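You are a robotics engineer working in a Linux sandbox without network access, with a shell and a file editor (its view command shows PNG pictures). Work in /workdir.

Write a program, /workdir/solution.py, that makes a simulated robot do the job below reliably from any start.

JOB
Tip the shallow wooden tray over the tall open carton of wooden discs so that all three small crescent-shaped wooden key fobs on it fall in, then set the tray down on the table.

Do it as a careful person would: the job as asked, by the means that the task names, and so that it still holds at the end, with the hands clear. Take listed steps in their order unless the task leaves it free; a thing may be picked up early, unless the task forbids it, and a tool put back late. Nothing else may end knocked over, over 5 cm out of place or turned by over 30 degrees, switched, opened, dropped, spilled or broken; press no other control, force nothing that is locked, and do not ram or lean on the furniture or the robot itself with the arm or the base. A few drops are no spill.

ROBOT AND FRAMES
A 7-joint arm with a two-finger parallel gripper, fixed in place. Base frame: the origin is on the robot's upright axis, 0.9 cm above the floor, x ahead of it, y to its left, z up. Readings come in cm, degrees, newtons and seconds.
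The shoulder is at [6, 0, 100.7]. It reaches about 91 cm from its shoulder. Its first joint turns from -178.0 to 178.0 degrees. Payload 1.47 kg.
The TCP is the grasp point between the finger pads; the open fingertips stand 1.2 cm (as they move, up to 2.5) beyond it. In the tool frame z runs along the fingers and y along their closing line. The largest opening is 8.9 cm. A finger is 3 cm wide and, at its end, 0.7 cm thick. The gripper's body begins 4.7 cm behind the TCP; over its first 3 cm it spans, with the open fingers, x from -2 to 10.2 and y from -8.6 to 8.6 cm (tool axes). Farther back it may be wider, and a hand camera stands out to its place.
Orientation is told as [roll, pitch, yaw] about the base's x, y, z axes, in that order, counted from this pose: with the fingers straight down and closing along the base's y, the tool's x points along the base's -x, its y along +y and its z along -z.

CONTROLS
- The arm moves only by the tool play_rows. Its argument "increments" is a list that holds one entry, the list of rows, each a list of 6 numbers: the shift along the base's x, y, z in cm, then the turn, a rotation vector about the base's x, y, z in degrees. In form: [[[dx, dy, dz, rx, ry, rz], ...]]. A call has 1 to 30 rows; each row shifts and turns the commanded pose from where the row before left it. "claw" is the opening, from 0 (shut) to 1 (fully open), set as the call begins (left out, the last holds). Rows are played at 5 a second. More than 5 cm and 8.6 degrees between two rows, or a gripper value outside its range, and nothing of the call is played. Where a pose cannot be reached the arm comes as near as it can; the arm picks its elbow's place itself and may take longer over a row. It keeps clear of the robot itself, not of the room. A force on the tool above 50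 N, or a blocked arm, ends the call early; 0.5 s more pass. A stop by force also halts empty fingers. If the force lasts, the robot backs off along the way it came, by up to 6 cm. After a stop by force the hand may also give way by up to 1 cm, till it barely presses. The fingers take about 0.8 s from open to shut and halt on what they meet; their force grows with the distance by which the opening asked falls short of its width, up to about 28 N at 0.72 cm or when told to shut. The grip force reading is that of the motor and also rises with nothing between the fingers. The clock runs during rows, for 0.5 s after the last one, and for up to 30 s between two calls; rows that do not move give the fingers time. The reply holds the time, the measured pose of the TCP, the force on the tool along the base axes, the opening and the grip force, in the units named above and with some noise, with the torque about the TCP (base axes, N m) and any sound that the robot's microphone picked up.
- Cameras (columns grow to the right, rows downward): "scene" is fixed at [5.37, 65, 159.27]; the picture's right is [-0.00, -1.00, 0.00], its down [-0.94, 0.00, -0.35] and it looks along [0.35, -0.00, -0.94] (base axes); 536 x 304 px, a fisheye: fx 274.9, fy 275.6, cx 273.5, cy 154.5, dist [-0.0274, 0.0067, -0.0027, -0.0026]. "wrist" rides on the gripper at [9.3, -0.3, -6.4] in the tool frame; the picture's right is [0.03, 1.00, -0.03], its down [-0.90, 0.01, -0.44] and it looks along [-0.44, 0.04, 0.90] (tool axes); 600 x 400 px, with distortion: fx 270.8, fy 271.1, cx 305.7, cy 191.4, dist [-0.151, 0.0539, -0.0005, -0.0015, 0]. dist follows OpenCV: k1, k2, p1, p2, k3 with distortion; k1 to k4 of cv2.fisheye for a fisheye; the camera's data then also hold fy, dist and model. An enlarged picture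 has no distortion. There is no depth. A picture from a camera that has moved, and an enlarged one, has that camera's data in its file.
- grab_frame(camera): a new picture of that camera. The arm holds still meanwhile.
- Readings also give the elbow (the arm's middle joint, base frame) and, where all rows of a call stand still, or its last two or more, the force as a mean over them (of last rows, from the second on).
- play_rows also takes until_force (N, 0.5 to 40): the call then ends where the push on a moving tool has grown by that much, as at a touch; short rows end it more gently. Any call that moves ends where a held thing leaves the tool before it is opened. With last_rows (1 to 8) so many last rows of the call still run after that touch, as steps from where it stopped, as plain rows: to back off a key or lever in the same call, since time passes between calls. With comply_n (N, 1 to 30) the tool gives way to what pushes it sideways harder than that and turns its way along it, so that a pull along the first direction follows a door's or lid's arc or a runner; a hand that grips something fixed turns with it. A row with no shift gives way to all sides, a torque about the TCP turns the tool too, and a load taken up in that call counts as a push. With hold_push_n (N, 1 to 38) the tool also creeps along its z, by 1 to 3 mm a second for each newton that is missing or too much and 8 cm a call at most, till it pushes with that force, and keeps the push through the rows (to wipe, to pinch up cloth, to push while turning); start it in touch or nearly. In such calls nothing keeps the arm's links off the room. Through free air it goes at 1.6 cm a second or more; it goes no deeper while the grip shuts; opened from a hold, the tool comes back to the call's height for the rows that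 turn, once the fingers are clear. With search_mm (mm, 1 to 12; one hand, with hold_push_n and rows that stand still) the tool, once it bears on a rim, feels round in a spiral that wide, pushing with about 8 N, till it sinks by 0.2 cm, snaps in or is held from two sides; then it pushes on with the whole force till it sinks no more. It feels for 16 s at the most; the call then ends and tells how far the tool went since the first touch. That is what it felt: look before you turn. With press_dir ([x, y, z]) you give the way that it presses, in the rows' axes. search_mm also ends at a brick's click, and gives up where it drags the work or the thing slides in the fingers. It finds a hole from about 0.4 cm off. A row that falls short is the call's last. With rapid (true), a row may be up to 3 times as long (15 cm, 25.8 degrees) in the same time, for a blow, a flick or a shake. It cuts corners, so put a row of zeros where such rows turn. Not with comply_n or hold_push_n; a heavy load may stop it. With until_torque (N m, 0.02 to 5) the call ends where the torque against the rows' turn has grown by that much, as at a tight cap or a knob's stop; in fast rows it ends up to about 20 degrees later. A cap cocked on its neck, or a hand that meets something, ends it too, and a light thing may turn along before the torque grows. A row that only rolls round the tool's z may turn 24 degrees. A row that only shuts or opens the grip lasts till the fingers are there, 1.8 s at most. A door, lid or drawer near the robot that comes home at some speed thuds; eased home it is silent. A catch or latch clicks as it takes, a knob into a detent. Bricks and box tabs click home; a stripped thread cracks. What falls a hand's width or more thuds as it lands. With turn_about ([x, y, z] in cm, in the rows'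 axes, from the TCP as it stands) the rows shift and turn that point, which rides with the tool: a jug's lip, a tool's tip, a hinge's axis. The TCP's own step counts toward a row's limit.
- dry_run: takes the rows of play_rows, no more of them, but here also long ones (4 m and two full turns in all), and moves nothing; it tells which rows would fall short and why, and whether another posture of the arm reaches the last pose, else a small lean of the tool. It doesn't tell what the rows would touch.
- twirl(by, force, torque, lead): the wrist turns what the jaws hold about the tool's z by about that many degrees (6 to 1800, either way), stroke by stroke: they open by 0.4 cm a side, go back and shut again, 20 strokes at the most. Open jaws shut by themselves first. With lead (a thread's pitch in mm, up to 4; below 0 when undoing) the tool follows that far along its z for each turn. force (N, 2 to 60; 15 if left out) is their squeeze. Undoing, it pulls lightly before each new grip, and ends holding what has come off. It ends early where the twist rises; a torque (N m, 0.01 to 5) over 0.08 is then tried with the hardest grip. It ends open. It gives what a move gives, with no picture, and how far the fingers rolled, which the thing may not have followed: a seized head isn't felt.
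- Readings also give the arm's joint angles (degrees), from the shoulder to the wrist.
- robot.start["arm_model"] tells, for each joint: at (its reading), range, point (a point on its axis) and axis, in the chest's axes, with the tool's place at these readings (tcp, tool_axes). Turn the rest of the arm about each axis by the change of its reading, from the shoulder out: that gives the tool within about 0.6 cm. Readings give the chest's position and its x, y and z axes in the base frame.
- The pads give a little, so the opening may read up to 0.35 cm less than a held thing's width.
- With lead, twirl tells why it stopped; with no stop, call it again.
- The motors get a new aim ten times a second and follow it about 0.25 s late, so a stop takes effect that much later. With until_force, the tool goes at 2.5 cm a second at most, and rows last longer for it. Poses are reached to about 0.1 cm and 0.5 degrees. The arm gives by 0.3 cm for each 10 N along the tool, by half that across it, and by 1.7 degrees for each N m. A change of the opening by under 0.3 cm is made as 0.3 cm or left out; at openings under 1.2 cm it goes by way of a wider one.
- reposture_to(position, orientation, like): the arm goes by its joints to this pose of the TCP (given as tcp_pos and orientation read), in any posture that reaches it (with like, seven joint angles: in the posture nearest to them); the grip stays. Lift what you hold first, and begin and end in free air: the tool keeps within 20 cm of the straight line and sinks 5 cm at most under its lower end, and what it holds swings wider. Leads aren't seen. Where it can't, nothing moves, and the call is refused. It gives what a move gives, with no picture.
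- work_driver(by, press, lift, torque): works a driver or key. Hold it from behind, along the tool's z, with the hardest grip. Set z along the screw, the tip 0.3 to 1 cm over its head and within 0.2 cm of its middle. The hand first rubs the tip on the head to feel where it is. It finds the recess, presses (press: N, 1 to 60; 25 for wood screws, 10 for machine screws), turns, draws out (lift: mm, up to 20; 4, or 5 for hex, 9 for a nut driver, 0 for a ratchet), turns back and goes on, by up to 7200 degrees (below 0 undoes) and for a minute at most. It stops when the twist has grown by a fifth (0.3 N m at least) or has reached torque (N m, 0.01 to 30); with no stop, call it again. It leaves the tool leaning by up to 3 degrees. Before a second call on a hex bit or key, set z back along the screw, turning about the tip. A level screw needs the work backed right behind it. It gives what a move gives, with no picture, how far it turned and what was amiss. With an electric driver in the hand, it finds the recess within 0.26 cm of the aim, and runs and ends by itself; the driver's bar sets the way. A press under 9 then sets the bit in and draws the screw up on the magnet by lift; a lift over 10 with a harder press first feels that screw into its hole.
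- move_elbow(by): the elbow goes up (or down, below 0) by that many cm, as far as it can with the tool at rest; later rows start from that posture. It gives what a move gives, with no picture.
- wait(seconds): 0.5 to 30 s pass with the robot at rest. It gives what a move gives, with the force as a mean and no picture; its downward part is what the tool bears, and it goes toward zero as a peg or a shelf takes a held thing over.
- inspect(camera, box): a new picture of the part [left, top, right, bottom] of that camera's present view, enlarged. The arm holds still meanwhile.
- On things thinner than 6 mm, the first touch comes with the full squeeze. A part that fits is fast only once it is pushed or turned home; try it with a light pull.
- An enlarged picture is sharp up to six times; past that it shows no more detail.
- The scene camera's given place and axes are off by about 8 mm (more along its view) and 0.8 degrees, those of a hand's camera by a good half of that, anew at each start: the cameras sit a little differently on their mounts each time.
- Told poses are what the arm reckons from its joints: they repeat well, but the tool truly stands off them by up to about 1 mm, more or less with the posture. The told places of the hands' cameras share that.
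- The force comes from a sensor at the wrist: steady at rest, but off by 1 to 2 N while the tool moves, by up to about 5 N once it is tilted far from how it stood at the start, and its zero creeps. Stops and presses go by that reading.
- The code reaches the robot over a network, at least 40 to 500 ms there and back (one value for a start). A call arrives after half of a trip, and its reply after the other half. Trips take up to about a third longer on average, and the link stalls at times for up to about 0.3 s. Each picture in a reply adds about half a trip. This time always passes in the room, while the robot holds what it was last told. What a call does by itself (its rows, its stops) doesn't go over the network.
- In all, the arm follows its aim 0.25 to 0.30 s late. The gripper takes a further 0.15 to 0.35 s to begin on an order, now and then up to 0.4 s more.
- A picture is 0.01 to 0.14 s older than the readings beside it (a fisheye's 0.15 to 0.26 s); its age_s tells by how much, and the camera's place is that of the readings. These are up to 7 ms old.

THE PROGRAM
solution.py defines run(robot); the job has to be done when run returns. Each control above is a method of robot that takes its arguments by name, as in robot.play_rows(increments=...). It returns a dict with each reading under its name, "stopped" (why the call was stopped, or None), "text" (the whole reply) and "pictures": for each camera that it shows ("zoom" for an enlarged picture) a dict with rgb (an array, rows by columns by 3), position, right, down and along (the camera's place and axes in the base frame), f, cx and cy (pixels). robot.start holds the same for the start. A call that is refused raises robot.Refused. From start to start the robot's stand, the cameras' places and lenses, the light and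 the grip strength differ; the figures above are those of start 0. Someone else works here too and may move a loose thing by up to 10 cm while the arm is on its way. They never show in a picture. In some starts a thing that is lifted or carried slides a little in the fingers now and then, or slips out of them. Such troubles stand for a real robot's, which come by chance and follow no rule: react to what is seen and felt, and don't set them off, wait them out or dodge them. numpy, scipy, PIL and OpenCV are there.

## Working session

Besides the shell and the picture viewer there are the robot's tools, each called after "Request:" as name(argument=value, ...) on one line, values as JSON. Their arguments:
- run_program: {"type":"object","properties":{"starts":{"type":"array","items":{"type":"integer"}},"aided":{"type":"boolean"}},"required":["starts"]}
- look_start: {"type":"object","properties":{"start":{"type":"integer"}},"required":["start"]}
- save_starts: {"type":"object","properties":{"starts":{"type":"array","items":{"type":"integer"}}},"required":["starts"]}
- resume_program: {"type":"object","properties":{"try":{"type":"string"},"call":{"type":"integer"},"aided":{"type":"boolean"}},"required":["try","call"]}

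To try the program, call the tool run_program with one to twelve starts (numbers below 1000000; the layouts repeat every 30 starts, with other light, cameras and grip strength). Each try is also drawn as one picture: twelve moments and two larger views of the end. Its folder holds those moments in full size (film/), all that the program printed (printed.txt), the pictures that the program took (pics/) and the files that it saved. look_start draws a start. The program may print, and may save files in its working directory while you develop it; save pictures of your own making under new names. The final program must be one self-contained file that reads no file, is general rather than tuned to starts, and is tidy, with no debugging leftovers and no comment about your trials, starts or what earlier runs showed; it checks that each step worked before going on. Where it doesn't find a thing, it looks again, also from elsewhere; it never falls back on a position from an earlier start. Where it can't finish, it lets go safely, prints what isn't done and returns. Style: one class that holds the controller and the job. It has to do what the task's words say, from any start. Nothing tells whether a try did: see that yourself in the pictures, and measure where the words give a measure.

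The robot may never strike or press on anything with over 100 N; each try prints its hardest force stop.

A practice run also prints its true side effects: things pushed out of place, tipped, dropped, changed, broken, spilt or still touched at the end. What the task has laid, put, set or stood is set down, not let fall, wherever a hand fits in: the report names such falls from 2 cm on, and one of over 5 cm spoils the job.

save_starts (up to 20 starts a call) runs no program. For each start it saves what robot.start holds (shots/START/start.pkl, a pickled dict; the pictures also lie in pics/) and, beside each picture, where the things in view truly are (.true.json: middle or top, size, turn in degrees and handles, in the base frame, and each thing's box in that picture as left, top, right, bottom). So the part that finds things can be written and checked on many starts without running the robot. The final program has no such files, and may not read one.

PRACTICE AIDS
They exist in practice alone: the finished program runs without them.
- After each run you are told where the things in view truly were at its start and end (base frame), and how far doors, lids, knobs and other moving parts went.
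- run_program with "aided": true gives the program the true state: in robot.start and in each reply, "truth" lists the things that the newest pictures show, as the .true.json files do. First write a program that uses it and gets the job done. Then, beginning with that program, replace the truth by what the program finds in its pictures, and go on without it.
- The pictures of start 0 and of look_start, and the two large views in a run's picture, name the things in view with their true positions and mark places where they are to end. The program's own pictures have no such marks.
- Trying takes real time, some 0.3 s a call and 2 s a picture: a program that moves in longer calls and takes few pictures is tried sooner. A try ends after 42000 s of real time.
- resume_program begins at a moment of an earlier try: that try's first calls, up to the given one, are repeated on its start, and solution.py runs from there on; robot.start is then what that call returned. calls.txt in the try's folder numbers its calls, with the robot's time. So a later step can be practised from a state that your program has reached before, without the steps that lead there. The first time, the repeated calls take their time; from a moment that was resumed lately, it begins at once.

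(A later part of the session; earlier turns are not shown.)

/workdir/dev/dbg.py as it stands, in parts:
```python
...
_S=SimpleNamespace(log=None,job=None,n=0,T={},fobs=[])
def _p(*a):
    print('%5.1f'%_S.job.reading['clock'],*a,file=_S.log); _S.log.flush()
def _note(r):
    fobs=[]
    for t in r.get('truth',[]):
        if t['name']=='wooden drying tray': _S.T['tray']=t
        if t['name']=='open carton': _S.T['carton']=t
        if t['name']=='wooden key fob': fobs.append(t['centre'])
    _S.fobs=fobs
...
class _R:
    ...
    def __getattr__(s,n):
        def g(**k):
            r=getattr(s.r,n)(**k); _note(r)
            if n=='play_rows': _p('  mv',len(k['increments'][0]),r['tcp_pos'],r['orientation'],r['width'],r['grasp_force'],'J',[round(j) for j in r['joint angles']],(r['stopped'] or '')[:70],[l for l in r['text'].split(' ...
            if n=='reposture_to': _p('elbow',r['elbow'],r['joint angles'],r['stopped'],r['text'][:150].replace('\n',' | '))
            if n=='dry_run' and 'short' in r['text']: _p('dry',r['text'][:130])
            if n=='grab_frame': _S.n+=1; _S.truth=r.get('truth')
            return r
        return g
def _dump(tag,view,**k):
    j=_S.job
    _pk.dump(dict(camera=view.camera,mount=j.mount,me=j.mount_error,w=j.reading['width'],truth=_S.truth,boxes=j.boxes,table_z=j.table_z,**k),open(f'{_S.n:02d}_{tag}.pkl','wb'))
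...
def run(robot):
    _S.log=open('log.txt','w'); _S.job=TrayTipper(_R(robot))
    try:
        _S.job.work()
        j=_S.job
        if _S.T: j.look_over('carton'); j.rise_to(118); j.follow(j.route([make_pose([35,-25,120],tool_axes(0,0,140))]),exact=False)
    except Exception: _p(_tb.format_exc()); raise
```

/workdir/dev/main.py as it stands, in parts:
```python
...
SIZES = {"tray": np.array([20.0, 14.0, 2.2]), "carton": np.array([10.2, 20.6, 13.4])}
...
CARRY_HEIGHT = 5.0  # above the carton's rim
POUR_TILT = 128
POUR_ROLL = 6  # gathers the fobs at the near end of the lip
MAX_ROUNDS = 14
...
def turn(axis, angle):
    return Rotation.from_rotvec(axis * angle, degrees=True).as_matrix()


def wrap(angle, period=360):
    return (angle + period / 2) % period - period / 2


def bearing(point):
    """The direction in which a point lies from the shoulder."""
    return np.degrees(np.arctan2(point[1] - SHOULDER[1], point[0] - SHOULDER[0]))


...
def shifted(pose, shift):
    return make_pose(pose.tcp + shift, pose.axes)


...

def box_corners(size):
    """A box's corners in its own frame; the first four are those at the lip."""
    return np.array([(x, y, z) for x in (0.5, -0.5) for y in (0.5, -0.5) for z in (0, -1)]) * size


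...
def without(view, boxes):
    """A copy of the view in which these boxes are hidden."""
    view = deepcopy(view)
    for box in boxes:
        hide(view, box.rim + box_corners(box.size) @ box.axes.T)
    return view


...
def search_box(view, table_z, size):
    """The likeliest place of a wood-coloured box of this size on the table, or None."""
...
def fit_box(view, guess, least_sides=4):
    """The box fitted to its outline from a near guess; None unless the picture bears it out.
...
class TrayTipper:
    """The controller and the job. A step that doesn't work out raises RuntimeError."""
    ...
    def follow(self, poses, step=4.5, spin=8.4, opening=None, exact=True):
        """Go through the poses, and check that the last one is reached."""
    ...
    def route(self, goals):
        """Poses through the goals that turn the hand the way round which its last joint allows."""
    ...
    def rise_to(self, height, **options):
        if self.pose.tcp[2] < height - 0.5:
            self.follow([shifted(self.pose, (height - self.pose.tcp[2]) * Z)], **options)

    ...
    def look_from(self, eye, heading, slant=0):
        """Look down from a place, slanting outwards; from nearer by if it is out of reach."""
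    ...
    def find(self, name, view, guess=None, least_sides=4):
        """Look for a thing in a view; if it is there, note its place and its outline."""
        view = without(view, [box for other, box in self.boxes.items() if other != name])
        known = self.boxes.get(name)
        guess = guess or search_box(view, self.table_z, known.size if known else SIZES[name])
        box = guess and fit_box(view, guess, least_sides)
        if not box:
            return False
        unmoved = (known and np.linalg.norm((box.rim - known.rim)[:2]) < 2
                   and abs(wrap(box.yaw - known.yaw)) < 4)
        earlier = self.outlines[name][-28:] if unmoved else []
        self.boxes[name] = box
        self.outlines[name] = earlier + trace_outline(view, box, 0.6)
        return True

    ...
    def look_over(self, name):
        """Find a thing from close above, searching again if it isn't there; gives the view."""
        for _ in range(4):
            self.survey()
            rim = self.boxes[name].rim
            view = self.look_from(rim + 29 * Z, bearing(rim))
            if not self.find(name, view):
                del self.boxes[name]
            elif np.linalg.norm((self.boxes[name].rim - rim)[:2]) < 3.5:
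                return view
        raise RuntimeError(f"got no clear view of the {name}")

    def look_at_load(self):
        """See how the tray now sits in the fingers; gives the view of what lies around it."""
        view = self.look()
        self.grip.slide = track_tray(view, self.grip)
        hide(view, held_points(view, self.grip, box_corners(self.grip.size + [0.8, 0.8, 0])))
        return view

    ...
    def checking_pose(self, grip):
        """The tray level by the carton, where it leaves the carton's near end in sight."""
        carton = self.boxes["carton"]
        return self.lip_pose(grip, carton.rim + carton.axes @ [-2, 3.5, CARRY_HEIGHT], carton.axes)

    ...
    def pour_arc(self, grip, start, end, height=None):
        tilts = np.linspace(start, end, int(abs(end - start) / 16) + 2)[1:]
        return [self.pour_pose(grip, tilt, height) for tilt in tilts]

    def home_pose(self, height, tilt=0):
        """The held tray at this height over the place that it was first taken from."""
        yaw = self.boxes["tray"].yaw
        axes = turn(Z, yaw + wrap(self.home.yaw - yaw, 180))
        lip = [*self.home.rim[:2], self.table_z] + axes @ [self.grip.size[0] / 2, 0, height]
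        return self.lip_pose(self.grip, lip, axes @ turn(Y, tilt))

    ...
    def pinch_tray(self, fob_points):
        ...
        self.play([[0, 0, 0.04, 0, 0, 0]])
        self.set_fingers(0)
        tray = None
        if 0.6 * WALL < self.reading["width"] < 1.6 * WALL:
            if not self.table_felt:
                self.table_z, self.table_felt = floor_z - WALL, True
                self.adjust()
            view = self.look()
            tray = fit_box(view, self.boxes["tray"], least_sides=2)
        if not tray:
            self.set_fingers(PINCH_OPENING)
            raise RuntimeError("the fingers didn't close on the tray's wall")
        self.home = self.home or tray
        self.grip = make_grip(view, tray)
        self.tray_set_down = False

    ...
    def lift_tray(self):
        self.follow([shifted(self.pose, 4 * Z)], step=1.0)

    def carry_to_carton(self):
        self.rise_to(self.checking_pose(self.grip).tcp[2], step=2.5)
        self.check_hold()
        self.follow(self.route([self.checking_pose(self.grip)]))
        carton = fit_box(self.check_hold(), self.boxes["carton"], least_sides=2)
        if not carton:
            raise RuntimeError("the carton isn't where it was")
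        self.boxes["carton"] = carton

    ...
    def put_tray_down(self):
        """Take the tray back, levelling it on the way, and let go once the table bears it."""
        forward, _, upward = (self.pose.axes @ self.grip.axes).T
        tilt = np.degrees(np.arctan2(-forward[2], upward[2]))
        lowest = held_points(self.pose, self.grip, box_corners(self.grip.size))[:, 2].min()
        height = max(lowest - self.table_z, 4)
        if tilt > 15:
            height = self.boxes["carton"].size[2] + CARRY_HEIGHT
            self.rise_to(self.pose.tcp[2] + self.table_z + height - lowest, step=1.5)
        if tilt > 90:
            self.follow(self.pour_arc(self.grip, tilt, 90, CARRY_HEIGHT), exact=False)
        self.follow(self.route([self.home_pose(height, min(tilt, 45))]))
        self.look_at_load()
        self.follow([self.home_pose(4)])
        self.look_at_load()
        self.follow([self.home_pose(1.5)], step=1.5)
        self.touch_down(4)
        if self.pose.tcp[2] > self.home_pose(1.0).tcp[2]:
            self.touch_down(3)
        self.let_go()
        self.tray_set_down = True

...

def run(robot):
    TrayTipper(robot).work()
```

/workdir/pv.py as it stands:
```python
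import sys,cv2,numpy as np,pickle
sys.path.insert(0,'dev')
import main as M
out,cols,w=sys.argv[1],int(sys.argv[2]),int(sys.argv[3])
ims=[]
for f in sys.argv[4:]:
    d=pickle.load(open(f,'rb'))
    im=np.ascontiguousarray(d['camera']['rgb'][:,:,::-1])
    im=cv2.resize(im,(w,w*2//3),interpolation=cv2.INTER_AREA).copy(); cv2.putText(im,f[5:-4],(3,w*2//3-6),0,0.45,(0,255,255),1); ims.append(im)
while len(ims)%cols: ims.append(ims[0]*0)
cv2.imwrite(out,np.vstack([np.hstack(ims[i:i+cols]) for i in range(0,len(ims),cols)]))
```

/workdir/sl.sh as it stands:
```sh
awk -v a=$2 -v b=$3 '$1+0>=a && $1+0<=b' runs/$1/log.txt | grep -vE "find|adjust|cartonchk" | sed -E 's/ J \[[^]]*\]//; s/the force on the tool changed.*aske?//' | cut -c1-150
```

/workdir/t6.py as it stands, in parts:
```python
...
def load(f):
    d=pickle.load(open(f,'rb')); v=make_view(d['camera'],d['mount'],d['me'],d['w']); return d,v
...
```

View /workdir/m.png

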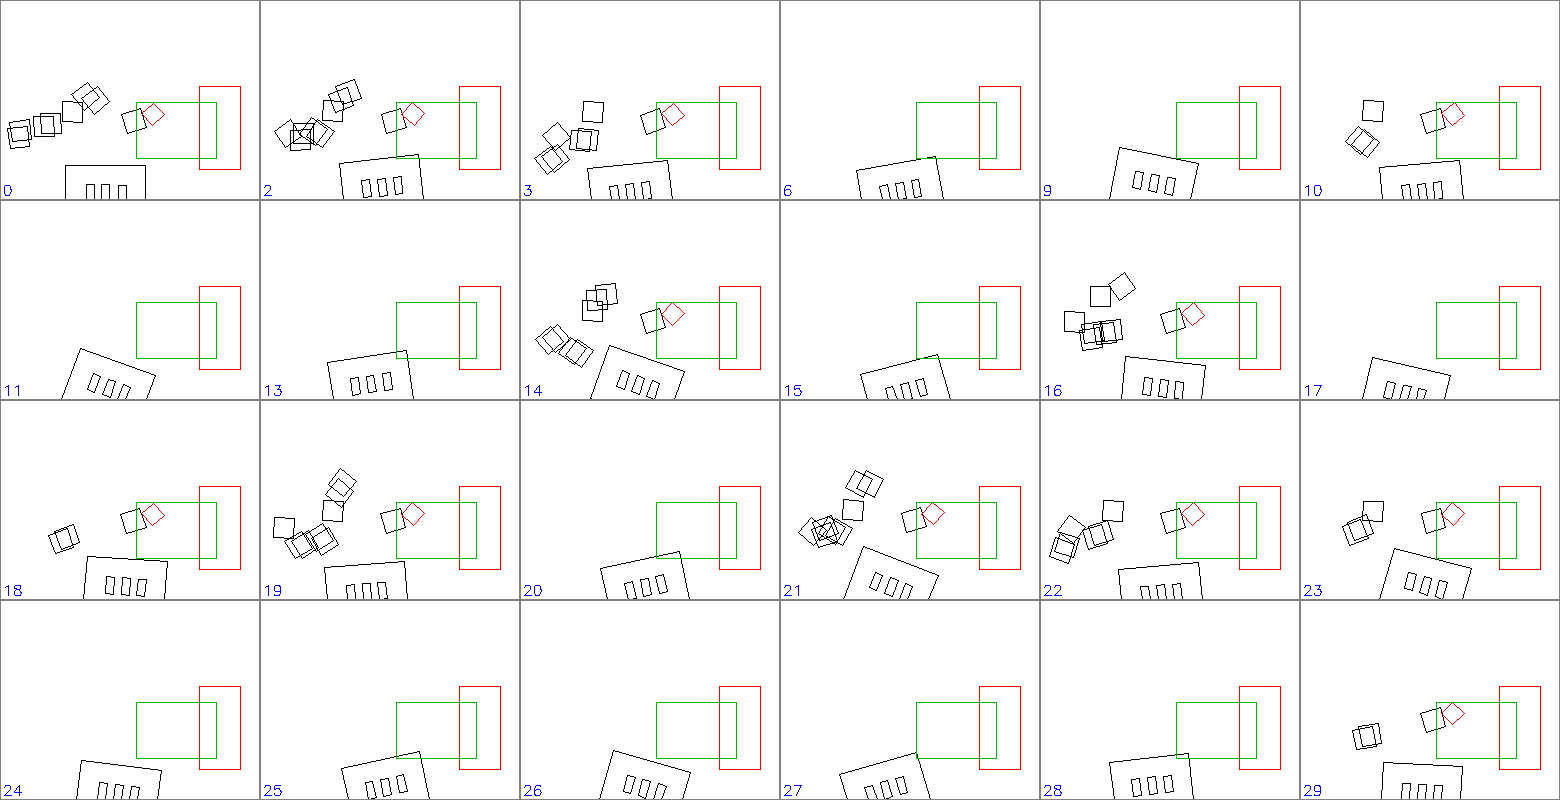

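```bash
cd /workdir && grep -E "find" runs/016_start21/log.txt | head -24 | cut -c1-80 | tr '\n' ';'; python3 -c "
import pickle
from types import SimpleNamespace
for f in ('04','09','10'):
  for t in pickle.load(open(f'runs/016_start21/{f}_v.pkl','rb'))['truth']:
    if t['name'] in('wooden drying tray','folded sandpaper') or (t['name']=='wooden blank' and t['centre'][2]<78): print(f,t)
"; python3 pv.py m.png 2 600 runs/016_start21/{09,10,11,14}_v.pkl
```

```text
  8.0 find 2 tray NO;  8.0 find 2 tray [-0.54  0.6   0.61 -0.31];  8.0 find 2 carton [-0.65  0.62  0.89 -0.87];  8.0 find 2 carton NO; 11.1 find 3 tray [-0.59  0.47  0.49 -0.3 ]; 14.0 find 4 carton [-0.27  0.72  0.66 -0.48]; 18.5 find 5 tray [ 0.74  0.09  0.47 -0.33]; 20.3 find 6 tray [ 0.01  0.1   0.29 -0.31]; 40.6 find 9 tray NO; 45.1 find 11 tray NO; 45.1 find 11 tray NO; 45.1 find 11 carton NO; 45.1 find 11 carton NO; 50.8 find 13 tray NO; 50.8 find 13 tray NO; 50.8 find 13 carton [ 0.06  0.1  -0.03 -0.61]; 50.8 find 13 carton [ 0.03  0.02  0.08 -0.46]; 57.7 find 15 tray NO; 57.7 find 15 tray NO; 57.7 find 15 carton NO; 57.7 find 15 carton NO; 66.5 find 17 tray NO; 66.5 find 17 tray NO; 66.5 find 17 carton NO;04 {'name': 'wooden drying tray', 'centre': [22.4, 49.4, 78.4], 'size': [20.0, 14.0, 2.2], 'yaw': -70.0, 'tilt': 0, 'foot_top_z': [77.3, 79.5]}
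09 {'name': 'wooden drying tray', 'centre': [42.7, 51.4, 78.6], 'size': [20.0, 14.0, 2.2], 'yaw': -50.0, 'tilt': 1, 'foot_top_z': [77.3, 79.9]}
10 {'name': 'wooden drying tray', 'centre': [42.7, 51.4, 78.6], 'size': [20.0, 14.0, 2.2], 'yaw': -50.0, 'tilt': 1, 'foot_top_z': [77.3, 79.9]}
```

View /workdir/m.png

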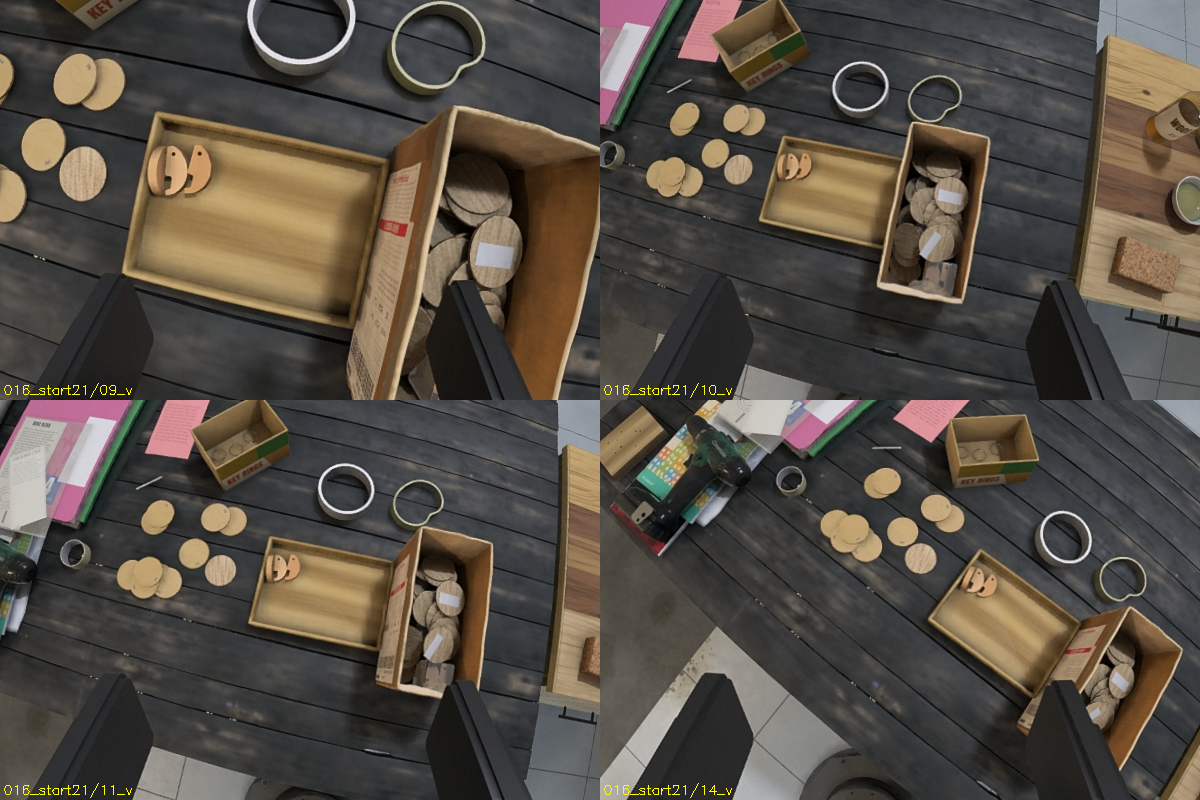

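```bash
cd /workdir && for f in $(ls -v runs/*/log.txt); do grep -B1 -h "left the tool" $f | grep mv | sed -E 's/ J \[[^]]*\]//; s/stopped in row.*pose is//' | cut -c1-120 | sed "s|^|${f:5:11} |"; done | tail -50; ls runs | wc -l
```

```text
009_start1/  80.9   mv 3 [13.25, 43.36, 80.23] [0.0, 45.0, 136.2] 0.48 26.8   [18.4, 47.8, 78.0]
009_start1/  83.0   mv 6 [13.25, 43.33, 84.26] [0.0, 44.9, 136.2] 0.0 22.9    [18.4, 47.6, 78.0]
014_start3/ 109.0   mv 9 [14.46, 51.59, 86.03] [0.0, 42.7, 143.5] 0.0 19.0   ['heard: thud'] [19.4, 56.3, 78.9]
014_start13  45.7   mv 6 [14.19, 44.28, 84.05] [0.0, 44.7, 146.9] 0.0 22.3    [18.3, 49.4, 77.8]
016_start21  32.2   mv 7 [40.8, 46.16, 99.27] [0.6, 44.8, 130.7] 0.0 20.6    [42.7, 51.4, 78.6]
016_start24  38.9   mv 6 [14.41, 45.82, 85.55] [0.1, 44.7, 131.7] 0.0 22.7    [19.8, 49.3, 79.2]
016_start24 128.7   mv 7 [44.59, 38.59, 107.39] [-9.1, -45.4, 145.6] 0.53 26.6   [47.3, 45.2, 107.5]
016_start24 130.8   mv 8 [17.27, 42.53, 106.73] [0.2, -0.9, 131.6] 0.0 21.8   ['heard: thud'] [10.5, 53.5, 79.7]
016_start24 154.5   mv 3 [4.05, 51.38, 81.53] [0.1, 36.6, 110.7] 0.48 26.6   [10.5, 53.5, 79.3]
016_start24 156.4   mv 6 [4.07, 51.42, 85.6] [0.1, 36.5, 110.7] 0.0 21.8    [10.3, 53.4, 79.2]
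016_start26  40.3   mv 6 [16.29, 43.72, 84.15] [-0.2, 44.9, 126.1] 0.0 22.2    [22.0, 46.6, 77.9]
66
```

```bash
cd /workdir && grep -h cartonchk runs/016_start{19,23}/log.txt; ls runs/016_start23/*.pkl | tr '\n' ' '; python3 pv.py m.png 3 500 runs/016_start23/{08,09,10}_v.pkl; grep -h refit runs/016*/log.txt | cut -c13- | tr '\n' ' '; grep -h strays runs/016*/log.txt | awk '{print $3}' | tr '\n' ' '
```

```text
 46.6 cartonchk [(0, 0, 0), (0, 0, 0), (0, 0, 0), (24, 24, -0.1)]
 50.3 cartonchk [(30, 30, 0.0), (3, 3, -0.0), (0, 0, 0), (30, 30, 0.1)]
 56.8 cartonchk [(0, 0, 0), (19, 19, -0.2), (2, 2, -0.3), (21, 21, 0.1)]
 76.0 cartonchk [(0, 0, 0), (0, 0, 0), (0, 0, 0), (0, 0, 0)]
 79.8 cartonchk [(0, 0, 0), (0, 0, 0), (30, 30, -0.3), (5, 5, -0.3)]
 32.2 cartonchk [(0, 0, 0), (0, 0, 0), (0, 0, 0), (3, 3, -0.1)]
 35.2 cartonchk [(30, 30, -0.0), (4, 4, -0.1), (6, 6, -0.1), (30, 30, -0.0)]
 41.2 cartonchk [(0, 0, 0), (13, 13, -0.1), (2, 2, -0.3), (21, 21, 0.0)]
 58.7 cartonchk [(0, 0, 0), (0, 0, 0), (11, 11, -0.2), (0, 0, 0)]
 61.9 cartonchk [(0, 0, 0), (0, 0, 0), (6, 6, -0.0), (16, 16, 0.1)]
runs/016_start23/01_v.pkl runs/016_start23/02_v.pkl runs/016_start23/03_v.pkl runs/016_start23/04_v.pkl runs/016_start23/05_v.pkl runs/016_start23/06_v.pkl runs/016_start23/07_v.pkl runs/016_start23/08_trk.pkl runs/016_start23/08_v.pkl runs/016_start23/09_trk.pkl runs/016_start23/09_v.pkl runs/016_start23/10_trk.pkl runs/016_start23/10_v.pkl runs/016_start23/11_trk.pkl runs/016_start23/11_v.pkl runs/016_start23/12_trk.pkl runs/016_start23/12_v.pkl runs/016_start23/13_v.pkl runs/016_start23/14_v.pkl runs/016_start23/15_v.pkl [ 0.04  0.07 -0.03 -0.31] [0.08 0.17 0.06 0.21] [-0.09  0.04 -0.07 -0.26] [ 0.14  0.04 -0.07  0.1 ] [-0.11 -0.03  0.06  0.27] [0.03 0.08 0.08 0.21] [-0.03  0.04  0.05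  0.44] [ 0.01 -0.01 -0.06 -0.43] [-0.07  0.08  0.04  0.51] [-0.2   0.22  0.18  0.  ] 0 0 0 0 0 0 0 0 0 0 0 0 0 0 0 0 0 0 0 0 
```

View /workdir/m.png

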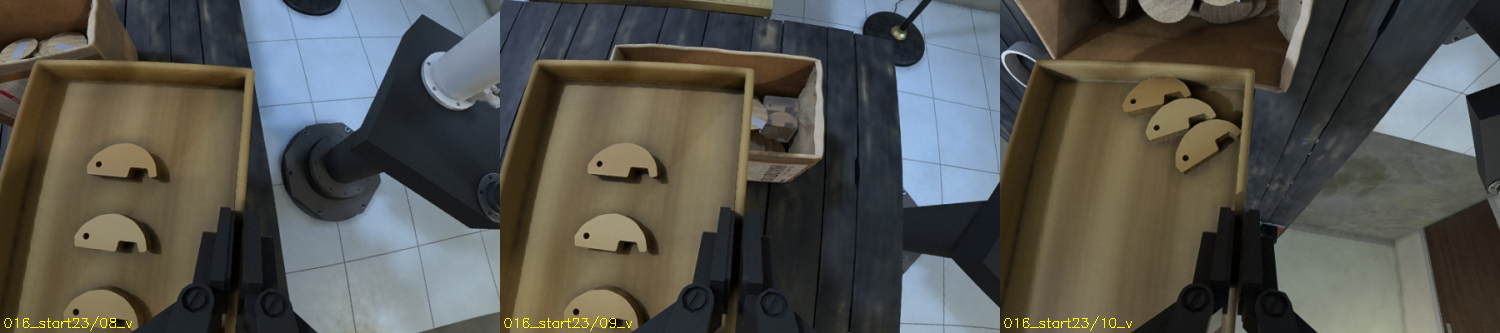

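```bash
cd /workdir && cp dev/main.py dev/main_v3.py && python3 - <<'EOF'
s=open('dev/main.py').read()
def rep(a,b):
    global s
    assert s.count(a)==1,(s.count(a),a)
    s=s.replace(a,b)
rep('''        view = without(view, [box for other, box in self.boxes.items() if other != name])
        known = self.boxes.get(name)
        guess = guess or search_box(view, self.table_z, known.size if known else SIZES[name])
        box = guess and fit_box(view, guess, least_sides)
        if not box:
            return False
        unmoved = (known and np.linalg.norm((box.rim - known.rim)[:2]) < 2
                   and abs(wrap(box.yaw - known.yaw)) < 4)
''','''        others = [box for other, box in self.boxes.items() if other != name]
        view = without(view, others)
        known = self.boxes.get(name)
        guess = guess or search_box(view, self.table_z, known.size if known else SIZES[name])
        if guess and any(distance(guess, other) < 24 for other in others):
            least_sides = max(least_sides - 1, 2)  # a close neighbour may hide one side
        box = guess and fit_box(view, guess, least_sides)
        if not box:
            return False
        unmoved = known and distance(box, known) < 2 and abs(wrap(box.yaw - known.yaw)) < 4
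''')
rep('''            rim = self.boxes[name].rim
            view = self.look_from(rim + 29 * Z, bearing(rim))
            if not self.find(name, view):
                del self.boxes[name]
            elif np.linalg.norm((self.boxes[name].rim - rim)[:2]) < 3.5:
''','''            expected = self.boxes[name]
            view = self.look_from(expected.rim + 29 * Z, bearing(expected.rim))
            if not self.find(name, view):
                del self.boxes[name]
            elif distance(self.boxes[name], expected) < 3.5:
''')
rep('''def box_corners(size):''','''def distance(box, other):
    return np.linalg.norm((box.rim - other.rim)[:2])


def box_corners(size):''')
rep('''            tray = fit_box(view, self.boxes["tray"], least_sides=2)
''','''            tray = fit_box(without(view, [self.boxes["carton"]]), self.boxes["tray"], least_sides=2)
''')
rep('''        self.follow([shifted(self.pose, 4 * Z)], step=1.0)
''','''        """Lift it a little, away from the carton in case it lies against that."""
        tray, carton = self.boxes["tray"], self.boxes["carton"]
        away = (tray.rim - carton.rim)[:2] / distance(tray, carton)
        self.follow([shifted(self.pose, [*(1.2 * away), 4])], step=1.0)
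''')
rep('''[-2, 3.5, CARRY_HEIGHT]''','''[-2, 1.5, CARRY_HEIGHT]''')
rep('''        self.follow(self.route([self.checking_pose(self.grip)]))
''','''        self.follow(self.route([self.checking_pose(self.grip)]), step=CARRY_STEP)
''')
rep('''        self.rise_to(self.checking_pose(self.grip).tcp[2], step=2.5)
''','''        self.rise_to(self.checking_pose(self.grip).tcp[2], step=CARRY_STEP)
''')
rep('''POUR_TILT = 128
''','''CARRY_STEP = 2.8  # for each row
POUR_TILT = 128
''')
rep('''        if tilt > 90:
            self.follow(self.pour_arc(self.grip, tilt, 90, CARRY_HEIGHT), exact=False)
        self.follow(self.route([self.home_pose(height, min(tilt, 45))]))
        self.look_at_load()
''','''            arc = self.pour_arc(self.grip, tilt, 0, CARRY_HEIGHT)
            half_way = (self.home_pose(height).tcp - arc[-1].tcp) / 2
            self.follow([shifted(pose, half_way * index / len(arc))
                         for index, pose in enumerate(arc, 1)], exact=False)
        self.follow(self.route([self.home_pose(height)]), step=CARRY_STEP)
        self.look_at_load()
''')
rep('''    def home_pose(self, height, tilt=0):''','''    def home_pose(self, height):''')
rep('''lip, axes @ turn(Y, tilt))''','''lip, axes)''')
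open('dev/main.py','w').write(s)

d=open('dev/dbg.py').read()
d=d.replace('''        def g(**k):
            r=getattr(s.r,n)(**k); _note(r)
''','''        def g(**k):
            if n=='play_rows' and _S.job.grip and _S.drop:
                _S.calls+=1
                if _S.calls==_S.drop[0]:
                    rows=k['increments'][0]; m=max(1,int(_S.drop[1]*len(rows))); _S.drop=None
                    r=s.r.play_rows(increments=[rows[:m]]); _note(r); _p('FORCED DROP',r['tcp_pos'],r['orientation'],_S.T.get('tray'))
                    s.r.play_rows(increments=[rows[m:m+2] or [[0]*6]],claw=0.15)
                    k=dict(increments=[[[0]*6]*3],claw=0)
            r=getattr(s.r,n)(**k); _note(r)
''').replace('''_S.job=TrayTipper(_R(robot))
''','''_S.job=TrayTipper(_R(robot))
    _S.calls=0; _S.key=tuple(_S.T.get('carton',{}).get('centre',[])[:2]); _S.drop=_DROPS.get(_S.key)
''').replace("def run(robot):\n    _S.log","_DROPS={}\ndef run(robot):\n    _S.log")
d=d.replace("if _S.T: j.look_over('carton');","if _S.T and len(j.boxes)==2: j.look_over('carton');")
open('dev/dbg.py','w').write(d)
EOF
cat > mk.py <<'EOF'
# usage: mk.py start:call:fraction ...   (builds a practice solution.py with forced drops)
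import sys,json,glob
D={}
for a in sys.argv[1:]:
    s,c,f=a.split(':')
    for g in glob.glob(f'shots/{s}/pics/*.true.json')+glob.glob(f'shots/{s}/*.true.json'):
        T=json.load(open(g)); T=T if isinstance(T,list) else T.get('things',T)
        for t in T:
            if t['name']=='open carton': D[tuple(t['centre'][:2])]=(int(c),float(f))
print(D)
open('solution.py','w').write(open('dev/main.py').read()+open('dev/dbg.py').read().replace('_DROPS={}',f'_DROPS={D}'))
EOF
python3 mk.py 23:2:1
```

```text
{(60.3, 40.3): (2, 1.0)}
```

Request:
run_program(starts=[23], aided=true)

```text
start 23: the program ran to its end; ended at 332 s after 344 calls; force stops 0; side effects: fob on the floor; fob on the floor; fob on the floor; tray was dropped, not set down; picture: runs/017_start23/film.png
truly, at the start (base frame, cm): wooden drying tray middle [33.8, 48.2, 78.4], turned -63.0 degrees; open carton middle [60.3, 40.3, 84.0], turned -48.0 degrees; wooden key fob middle [33.8, 48.1, 78.2], turned 27.0 degrees; wooden key fob middle [32.0, 51.7, 78.2], turned 27.0 degrees; wooden key fob middle [35.6, 44.6, 78.2], turned 27.0 degrees
truly, at the end (base frame, cm): wooden drying tray middle [16.4, 22.0, 4.0], turned 143.0 degrees; open carton middle [60.3, 40.3, 84.0], turned -48.0 degrees; wooden key fob middle [12.3, -36.4, 0.2], turned -50.0 degrees; wooden key fob middle [3.8, -28.7, 0.2], turned 84.0 degrees
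Trouble: the tray left the fingers.
Trouble: the fingers didn't come down on the tray's floor.
Trouble: found no trace of the tray on the table.
Trouble: found no trace of the tray on the table.
Trouble: found no trace of the tray on the table.
Trouble: found no trace of the tray on the table.
Trouble: found no trace of the tray on the table.
Not done: the fobs aren't tipped in; the tray isn't set down in its place.
```

```bash
cd /workdir && awk '$1+0>=28 && $1+0<=62' runs/017_start23/log.txt | grep -vE "adjust|cartonchk" | sed -E 's/ J \[[^]]*\]//; s/the force on the tool changed.*aske?//' | cut -c1-170; python3 pv.py m.png 3 500 runs/017_start23/{08,09,10,11,12,13}_v.pkl
```

```text
 29.9 FORCED DROP [26.26, 46.07, 99.07] [0.4, 44.7, 117.7] {'name': 'wooden drying tray', 'centre': [32.5, 48.5, 96.8], 'size': [20.0, 14.0, 2.2], 'yaw': -63.0, 'tilt': 0
 29.9   mv 3 [26.28, 46.08, 99.09] [0.3, 44.7, 117.7] 0.0 22.8  ['heard: thud, thud'] [25.7, 41.3, 78.4]
 35.2 TROUBLE the tray left the fingers
 35.2   mv 16 [31.08, 44.68, 98.12] [-0.5, 33.3, -119.5] 8.89 0.1   [25.7, 41.3, 78.4]
 39.4 find 8 tray [ 0.06 -0.03 -0.04 -0.4 ]
 39.4   mv 4 [24.37, 37.38, 98.31] [0.4, 33.1, -115.2] 8.89 0.1   [25.7, 41.3, 78.4]
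 41.4 find 9 tray [ 0.04  0.03 -0.05 -0.33]
 41.4   mv 9 [57.45, 37.4, 109.61] [-0.3, 33.1, -143.5] 8.89 0.0   [25.7, 41.3, 78.4]
 44.4 elbow [13.09, 5.19, 129.11] [37.5, 7.0, -1.8, 100.6, 1.4, 39.3, -1.6] None clock: 46.1 | tcp_pos: [57.49, 37.36, 109.66] | orientation: [-0.2, 33.1, -143.4] | ft_fo
 46.1 find 10 carton [ 0.16 -0.07 -0.1  -0.16]
 46.1 fobs 2 1619
 46.1 plan (45, 0) 0
 46.1   mv 16 [18.88, 40.86, 95.52] [-0.1, 45.0, 99.7] 2.99 0.1   [25.7, 41.3, 78.4]
 50.7 find 11 tray [ 0.08  0.02 -0.18 -0.39]
 50.7   mv 4 [18.99, 40.81, 84.39] [-0.1, 45.1, 99.7] 2.99 0.1   [25.7, 41.3, 78.4]
 52.5 find 12 tray [ 0.13 -0.01 -0.18 -0.44]
 52.5   mv 2 [18.97, 40.87, 83.29] [-0.1, 45.0, 99.3] 2.99 0.1   [25.7, 41.3, 78.4]
 53.9   mv 18 [18.95, 40.79, 79.22] [-0.2, 45.0, 99.2] 2.99 0.1 stopped in row 18:   [23.6, 39.3, 78.1]
 58.2 TROUBLE the fingers didn't come down on the tray's floor
 58.2   mv 5 [19.02, 40.88, 96.71] [-0.1, 44.9, 99.3] 2.99 0.0  ['heard: thud, thud, thud'] [14.3, 19.1, 7.9]
 59.9   mv 21 [24.46, 37.29, 98.1] [0.1, 33.1, -115.7] 8.89 0.1   [15.5, 21.0, 4.6]
```

View /workdir/m.png

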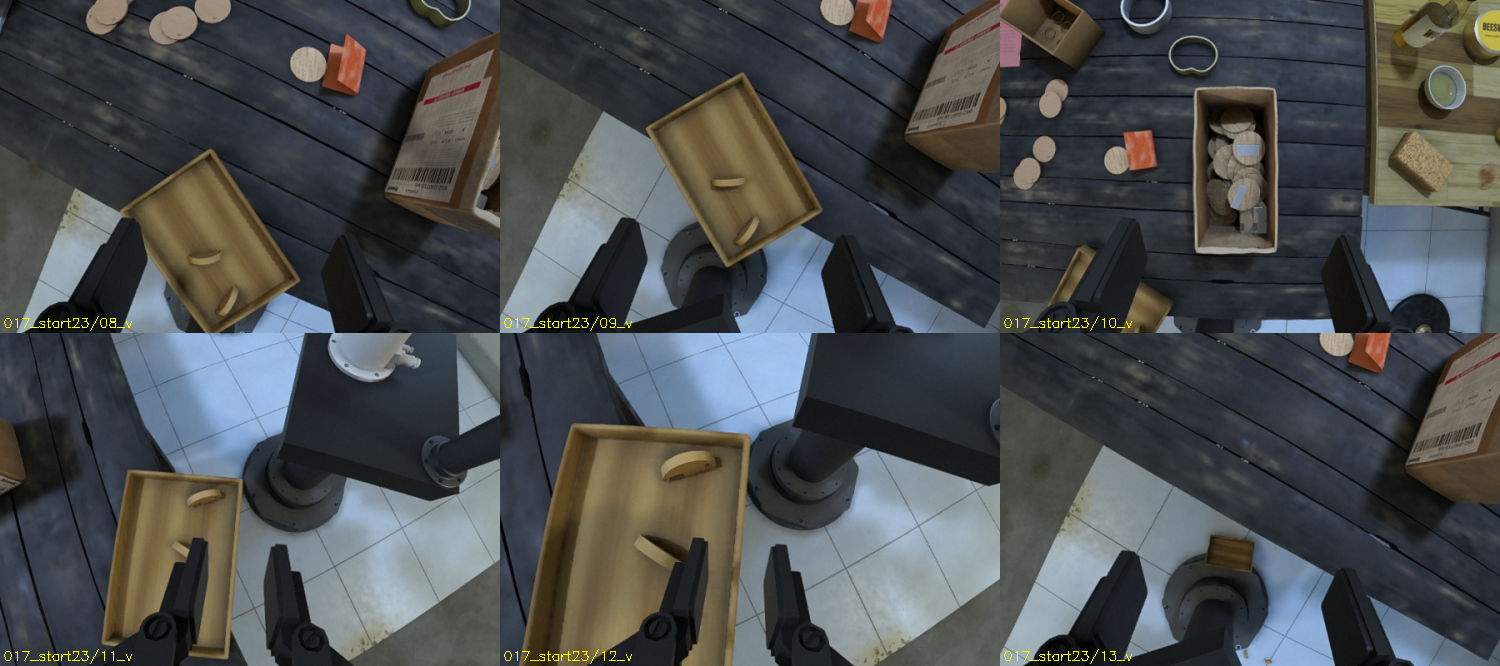

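```bash
cd /workdir && for r in $(ls -dv runs/01[3-6]_*); do echo -n "${r#*start}:$(grep cartonchk $r/log.txt | tail -1 | sed -E 's/.*\[\([^)]*\), \([^)]*\), //; s/, -?[0-9.]+\)/)/g; s/ //g')  "; done
```

```text
9:(3,3),(16,16)]  0:(2,2),(28,28)]  2:(3,3),(23,23)]  3:(2,2),(23,23)]  6:(2,2),(17,17)]  10:(3,3),(22,22)]  11:(3,3),(19,19)]  13:(3,3),(21,21)]  14:(2,2),(23,23)]  15:(3,3),(13,13)]  16:(2,2),(19,19)]  17:(3,3),(22,22)]  18:(2,2),(18,18)]  6:(0,0),(0,0)]  19:(30,30),(5,5)]  20:(27,27),(10,10)]  21:(0,0),(3,3)]  22:(3,3),(0,0)]  23:(6,6),(16,16)]  24:(0,0),(0,0)]  25:(4,4),(4,4)]  26:(3,3),(22,22)]  27:(0,0),(0,0)]  28:(0,0),(0,0)]  29:(0,0),(0,0)]  
```

```bash
cd /workdir && fs=""; for s in 19 20 22 23 24 25 26 27 29; do f=$(ls runs/016_start$s/*_trk.pkl | tail -1); fs="$fs $f"; done; python3 pv.py m.png 3 450 $fs
```

```text
(no output)
```

View /workdir/m.png

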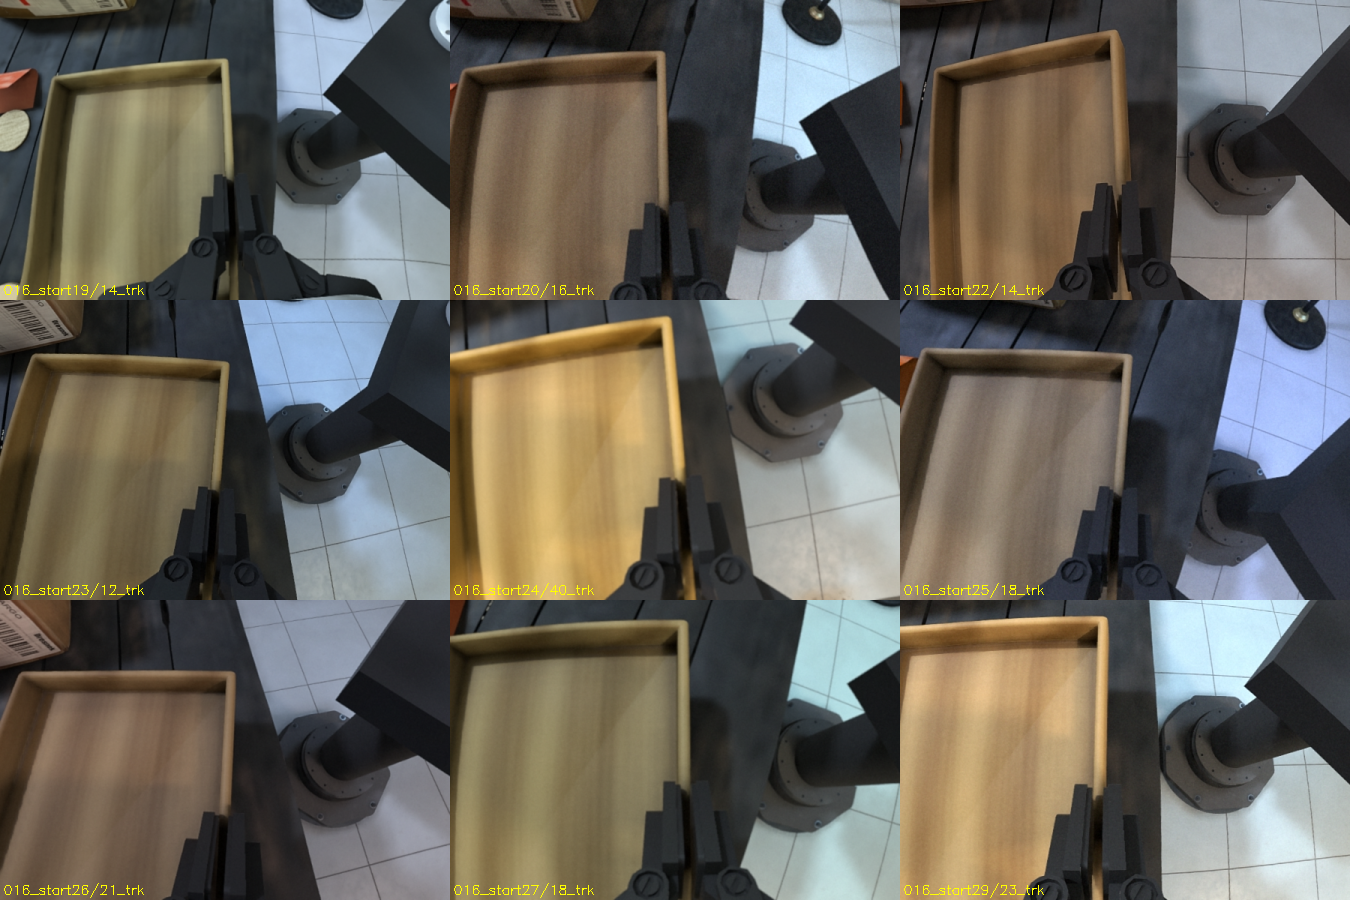

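```bash
cd /workdir && cat > sli.py <<'EOF'
import sys,re,numpy as np
for r in sorted(sys.argv[1:],key=lambda r:[int(x) for x in re.findall(r'\d+',r)]):
    out=[];any_=False
    try: L=open(r+'/log.txt').read().split('\n')
    except: continue
    for l in L:
        m=re.search(r'true shift \[(.*?)\].*tilt (\d+)',l)
        if m:
            s=np.array(m[1].split(),float); big=np.hypot(s[0],s[2])>0.27; any_|=big
            out.append(f'({s[0]:.1f},{s[2]:.1f})@{m[2]}' if big else f'.@{m[2]}')
        elif ' plan ' in l: out.append('|')
        elif 'left the fingers' in l: out.append('DROP'); any_=True
    if any_: print(r[5:],*out)
EOF
python3 sli.py runs/01[0-6]_* runs/009_*
```

```text
009_start1 | (0.2,-0.5)@1 (0.2,-0.5)@1 (0.2,-0.5)@1 | DROP | (0.0,-0.4)@1 (-0.0,-0.4)@2 (0.0,-0.4)@68 (-0.0,-0.4)@120 (0.0,-0.4)@1
009_start6 | | | | | (0.3,-0.5)@0 (0.3,-0.5)@2 (0.4,-0.5)@74 (0.4,-0.5)@126 (0.3,-0.5)@3
014_start3 | (0.0,-0.4)@1 (0.1,-1.1)@3 (0.1,-1.0)@4 | .@0 .@1 (0.7,-0.6)@67 (0.9,-0.4)@4 DROP
014_start13 | DROP | .@0 .@1 .@69 .@0 (-0.1,-0.6)@1
014_start14 | .@0 (0.1,-0.7)@1 (0.1,-2.0)@7 | (0.1,-0.5)@1 (0.1,-0.6)@1 (0.1,-0.5)@70 (0.7,-0.9)@2 (0.7,-1.3)@3
014_start16 | .@1 (0.0,-0.5)@1 (-0.0,-0.4)@70 (0.9,-1.1)@2 (1.0,-1.1)@2
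014_start18 | .@1 .@1 .@70 (0.4,0.0)@3 (0.5,-0.6)@1
016_start20 | .@0 .@1 .@70 (1.0,-0.1)@43 (0.9,-0.1)@1
016_start21 | .@1 DROP
016_start22 | .@0 (0.2,-0.6)@0 (1.1,-1.4)@67 (1.5,-1.6)@40 (1.4,-2.1)@9
016_start24 | DROP | (-0.0,-0.7)@1 (-0.0,-0.7)@1 (-0.0,-0.7)@1 | .@0 .@0 .@70 DROP | DROP | .@0 .@1
016_start26 | DROP | .@0 .@0 .@70 .@45 .@0
016_start28 | (0.1,-1.0)@2 (0.1,-1.0)@2 (0.2,-1.6)@4 | .@0 .@1 .@70 (0.7,-0.2)@43 (0.6,-0.2)@1
016_start29 | (0.1,-0.6)@1 (-0.0,-0.5)@0 (0.1,-0.5)@2 (0.1,-0.5)@1 | (0.1,-0.3)@1 (0.1,-0.3)@3 (0.0,-0.3)@65 (1.0,-1.0)@39 (1.0,-1.1)@5
```

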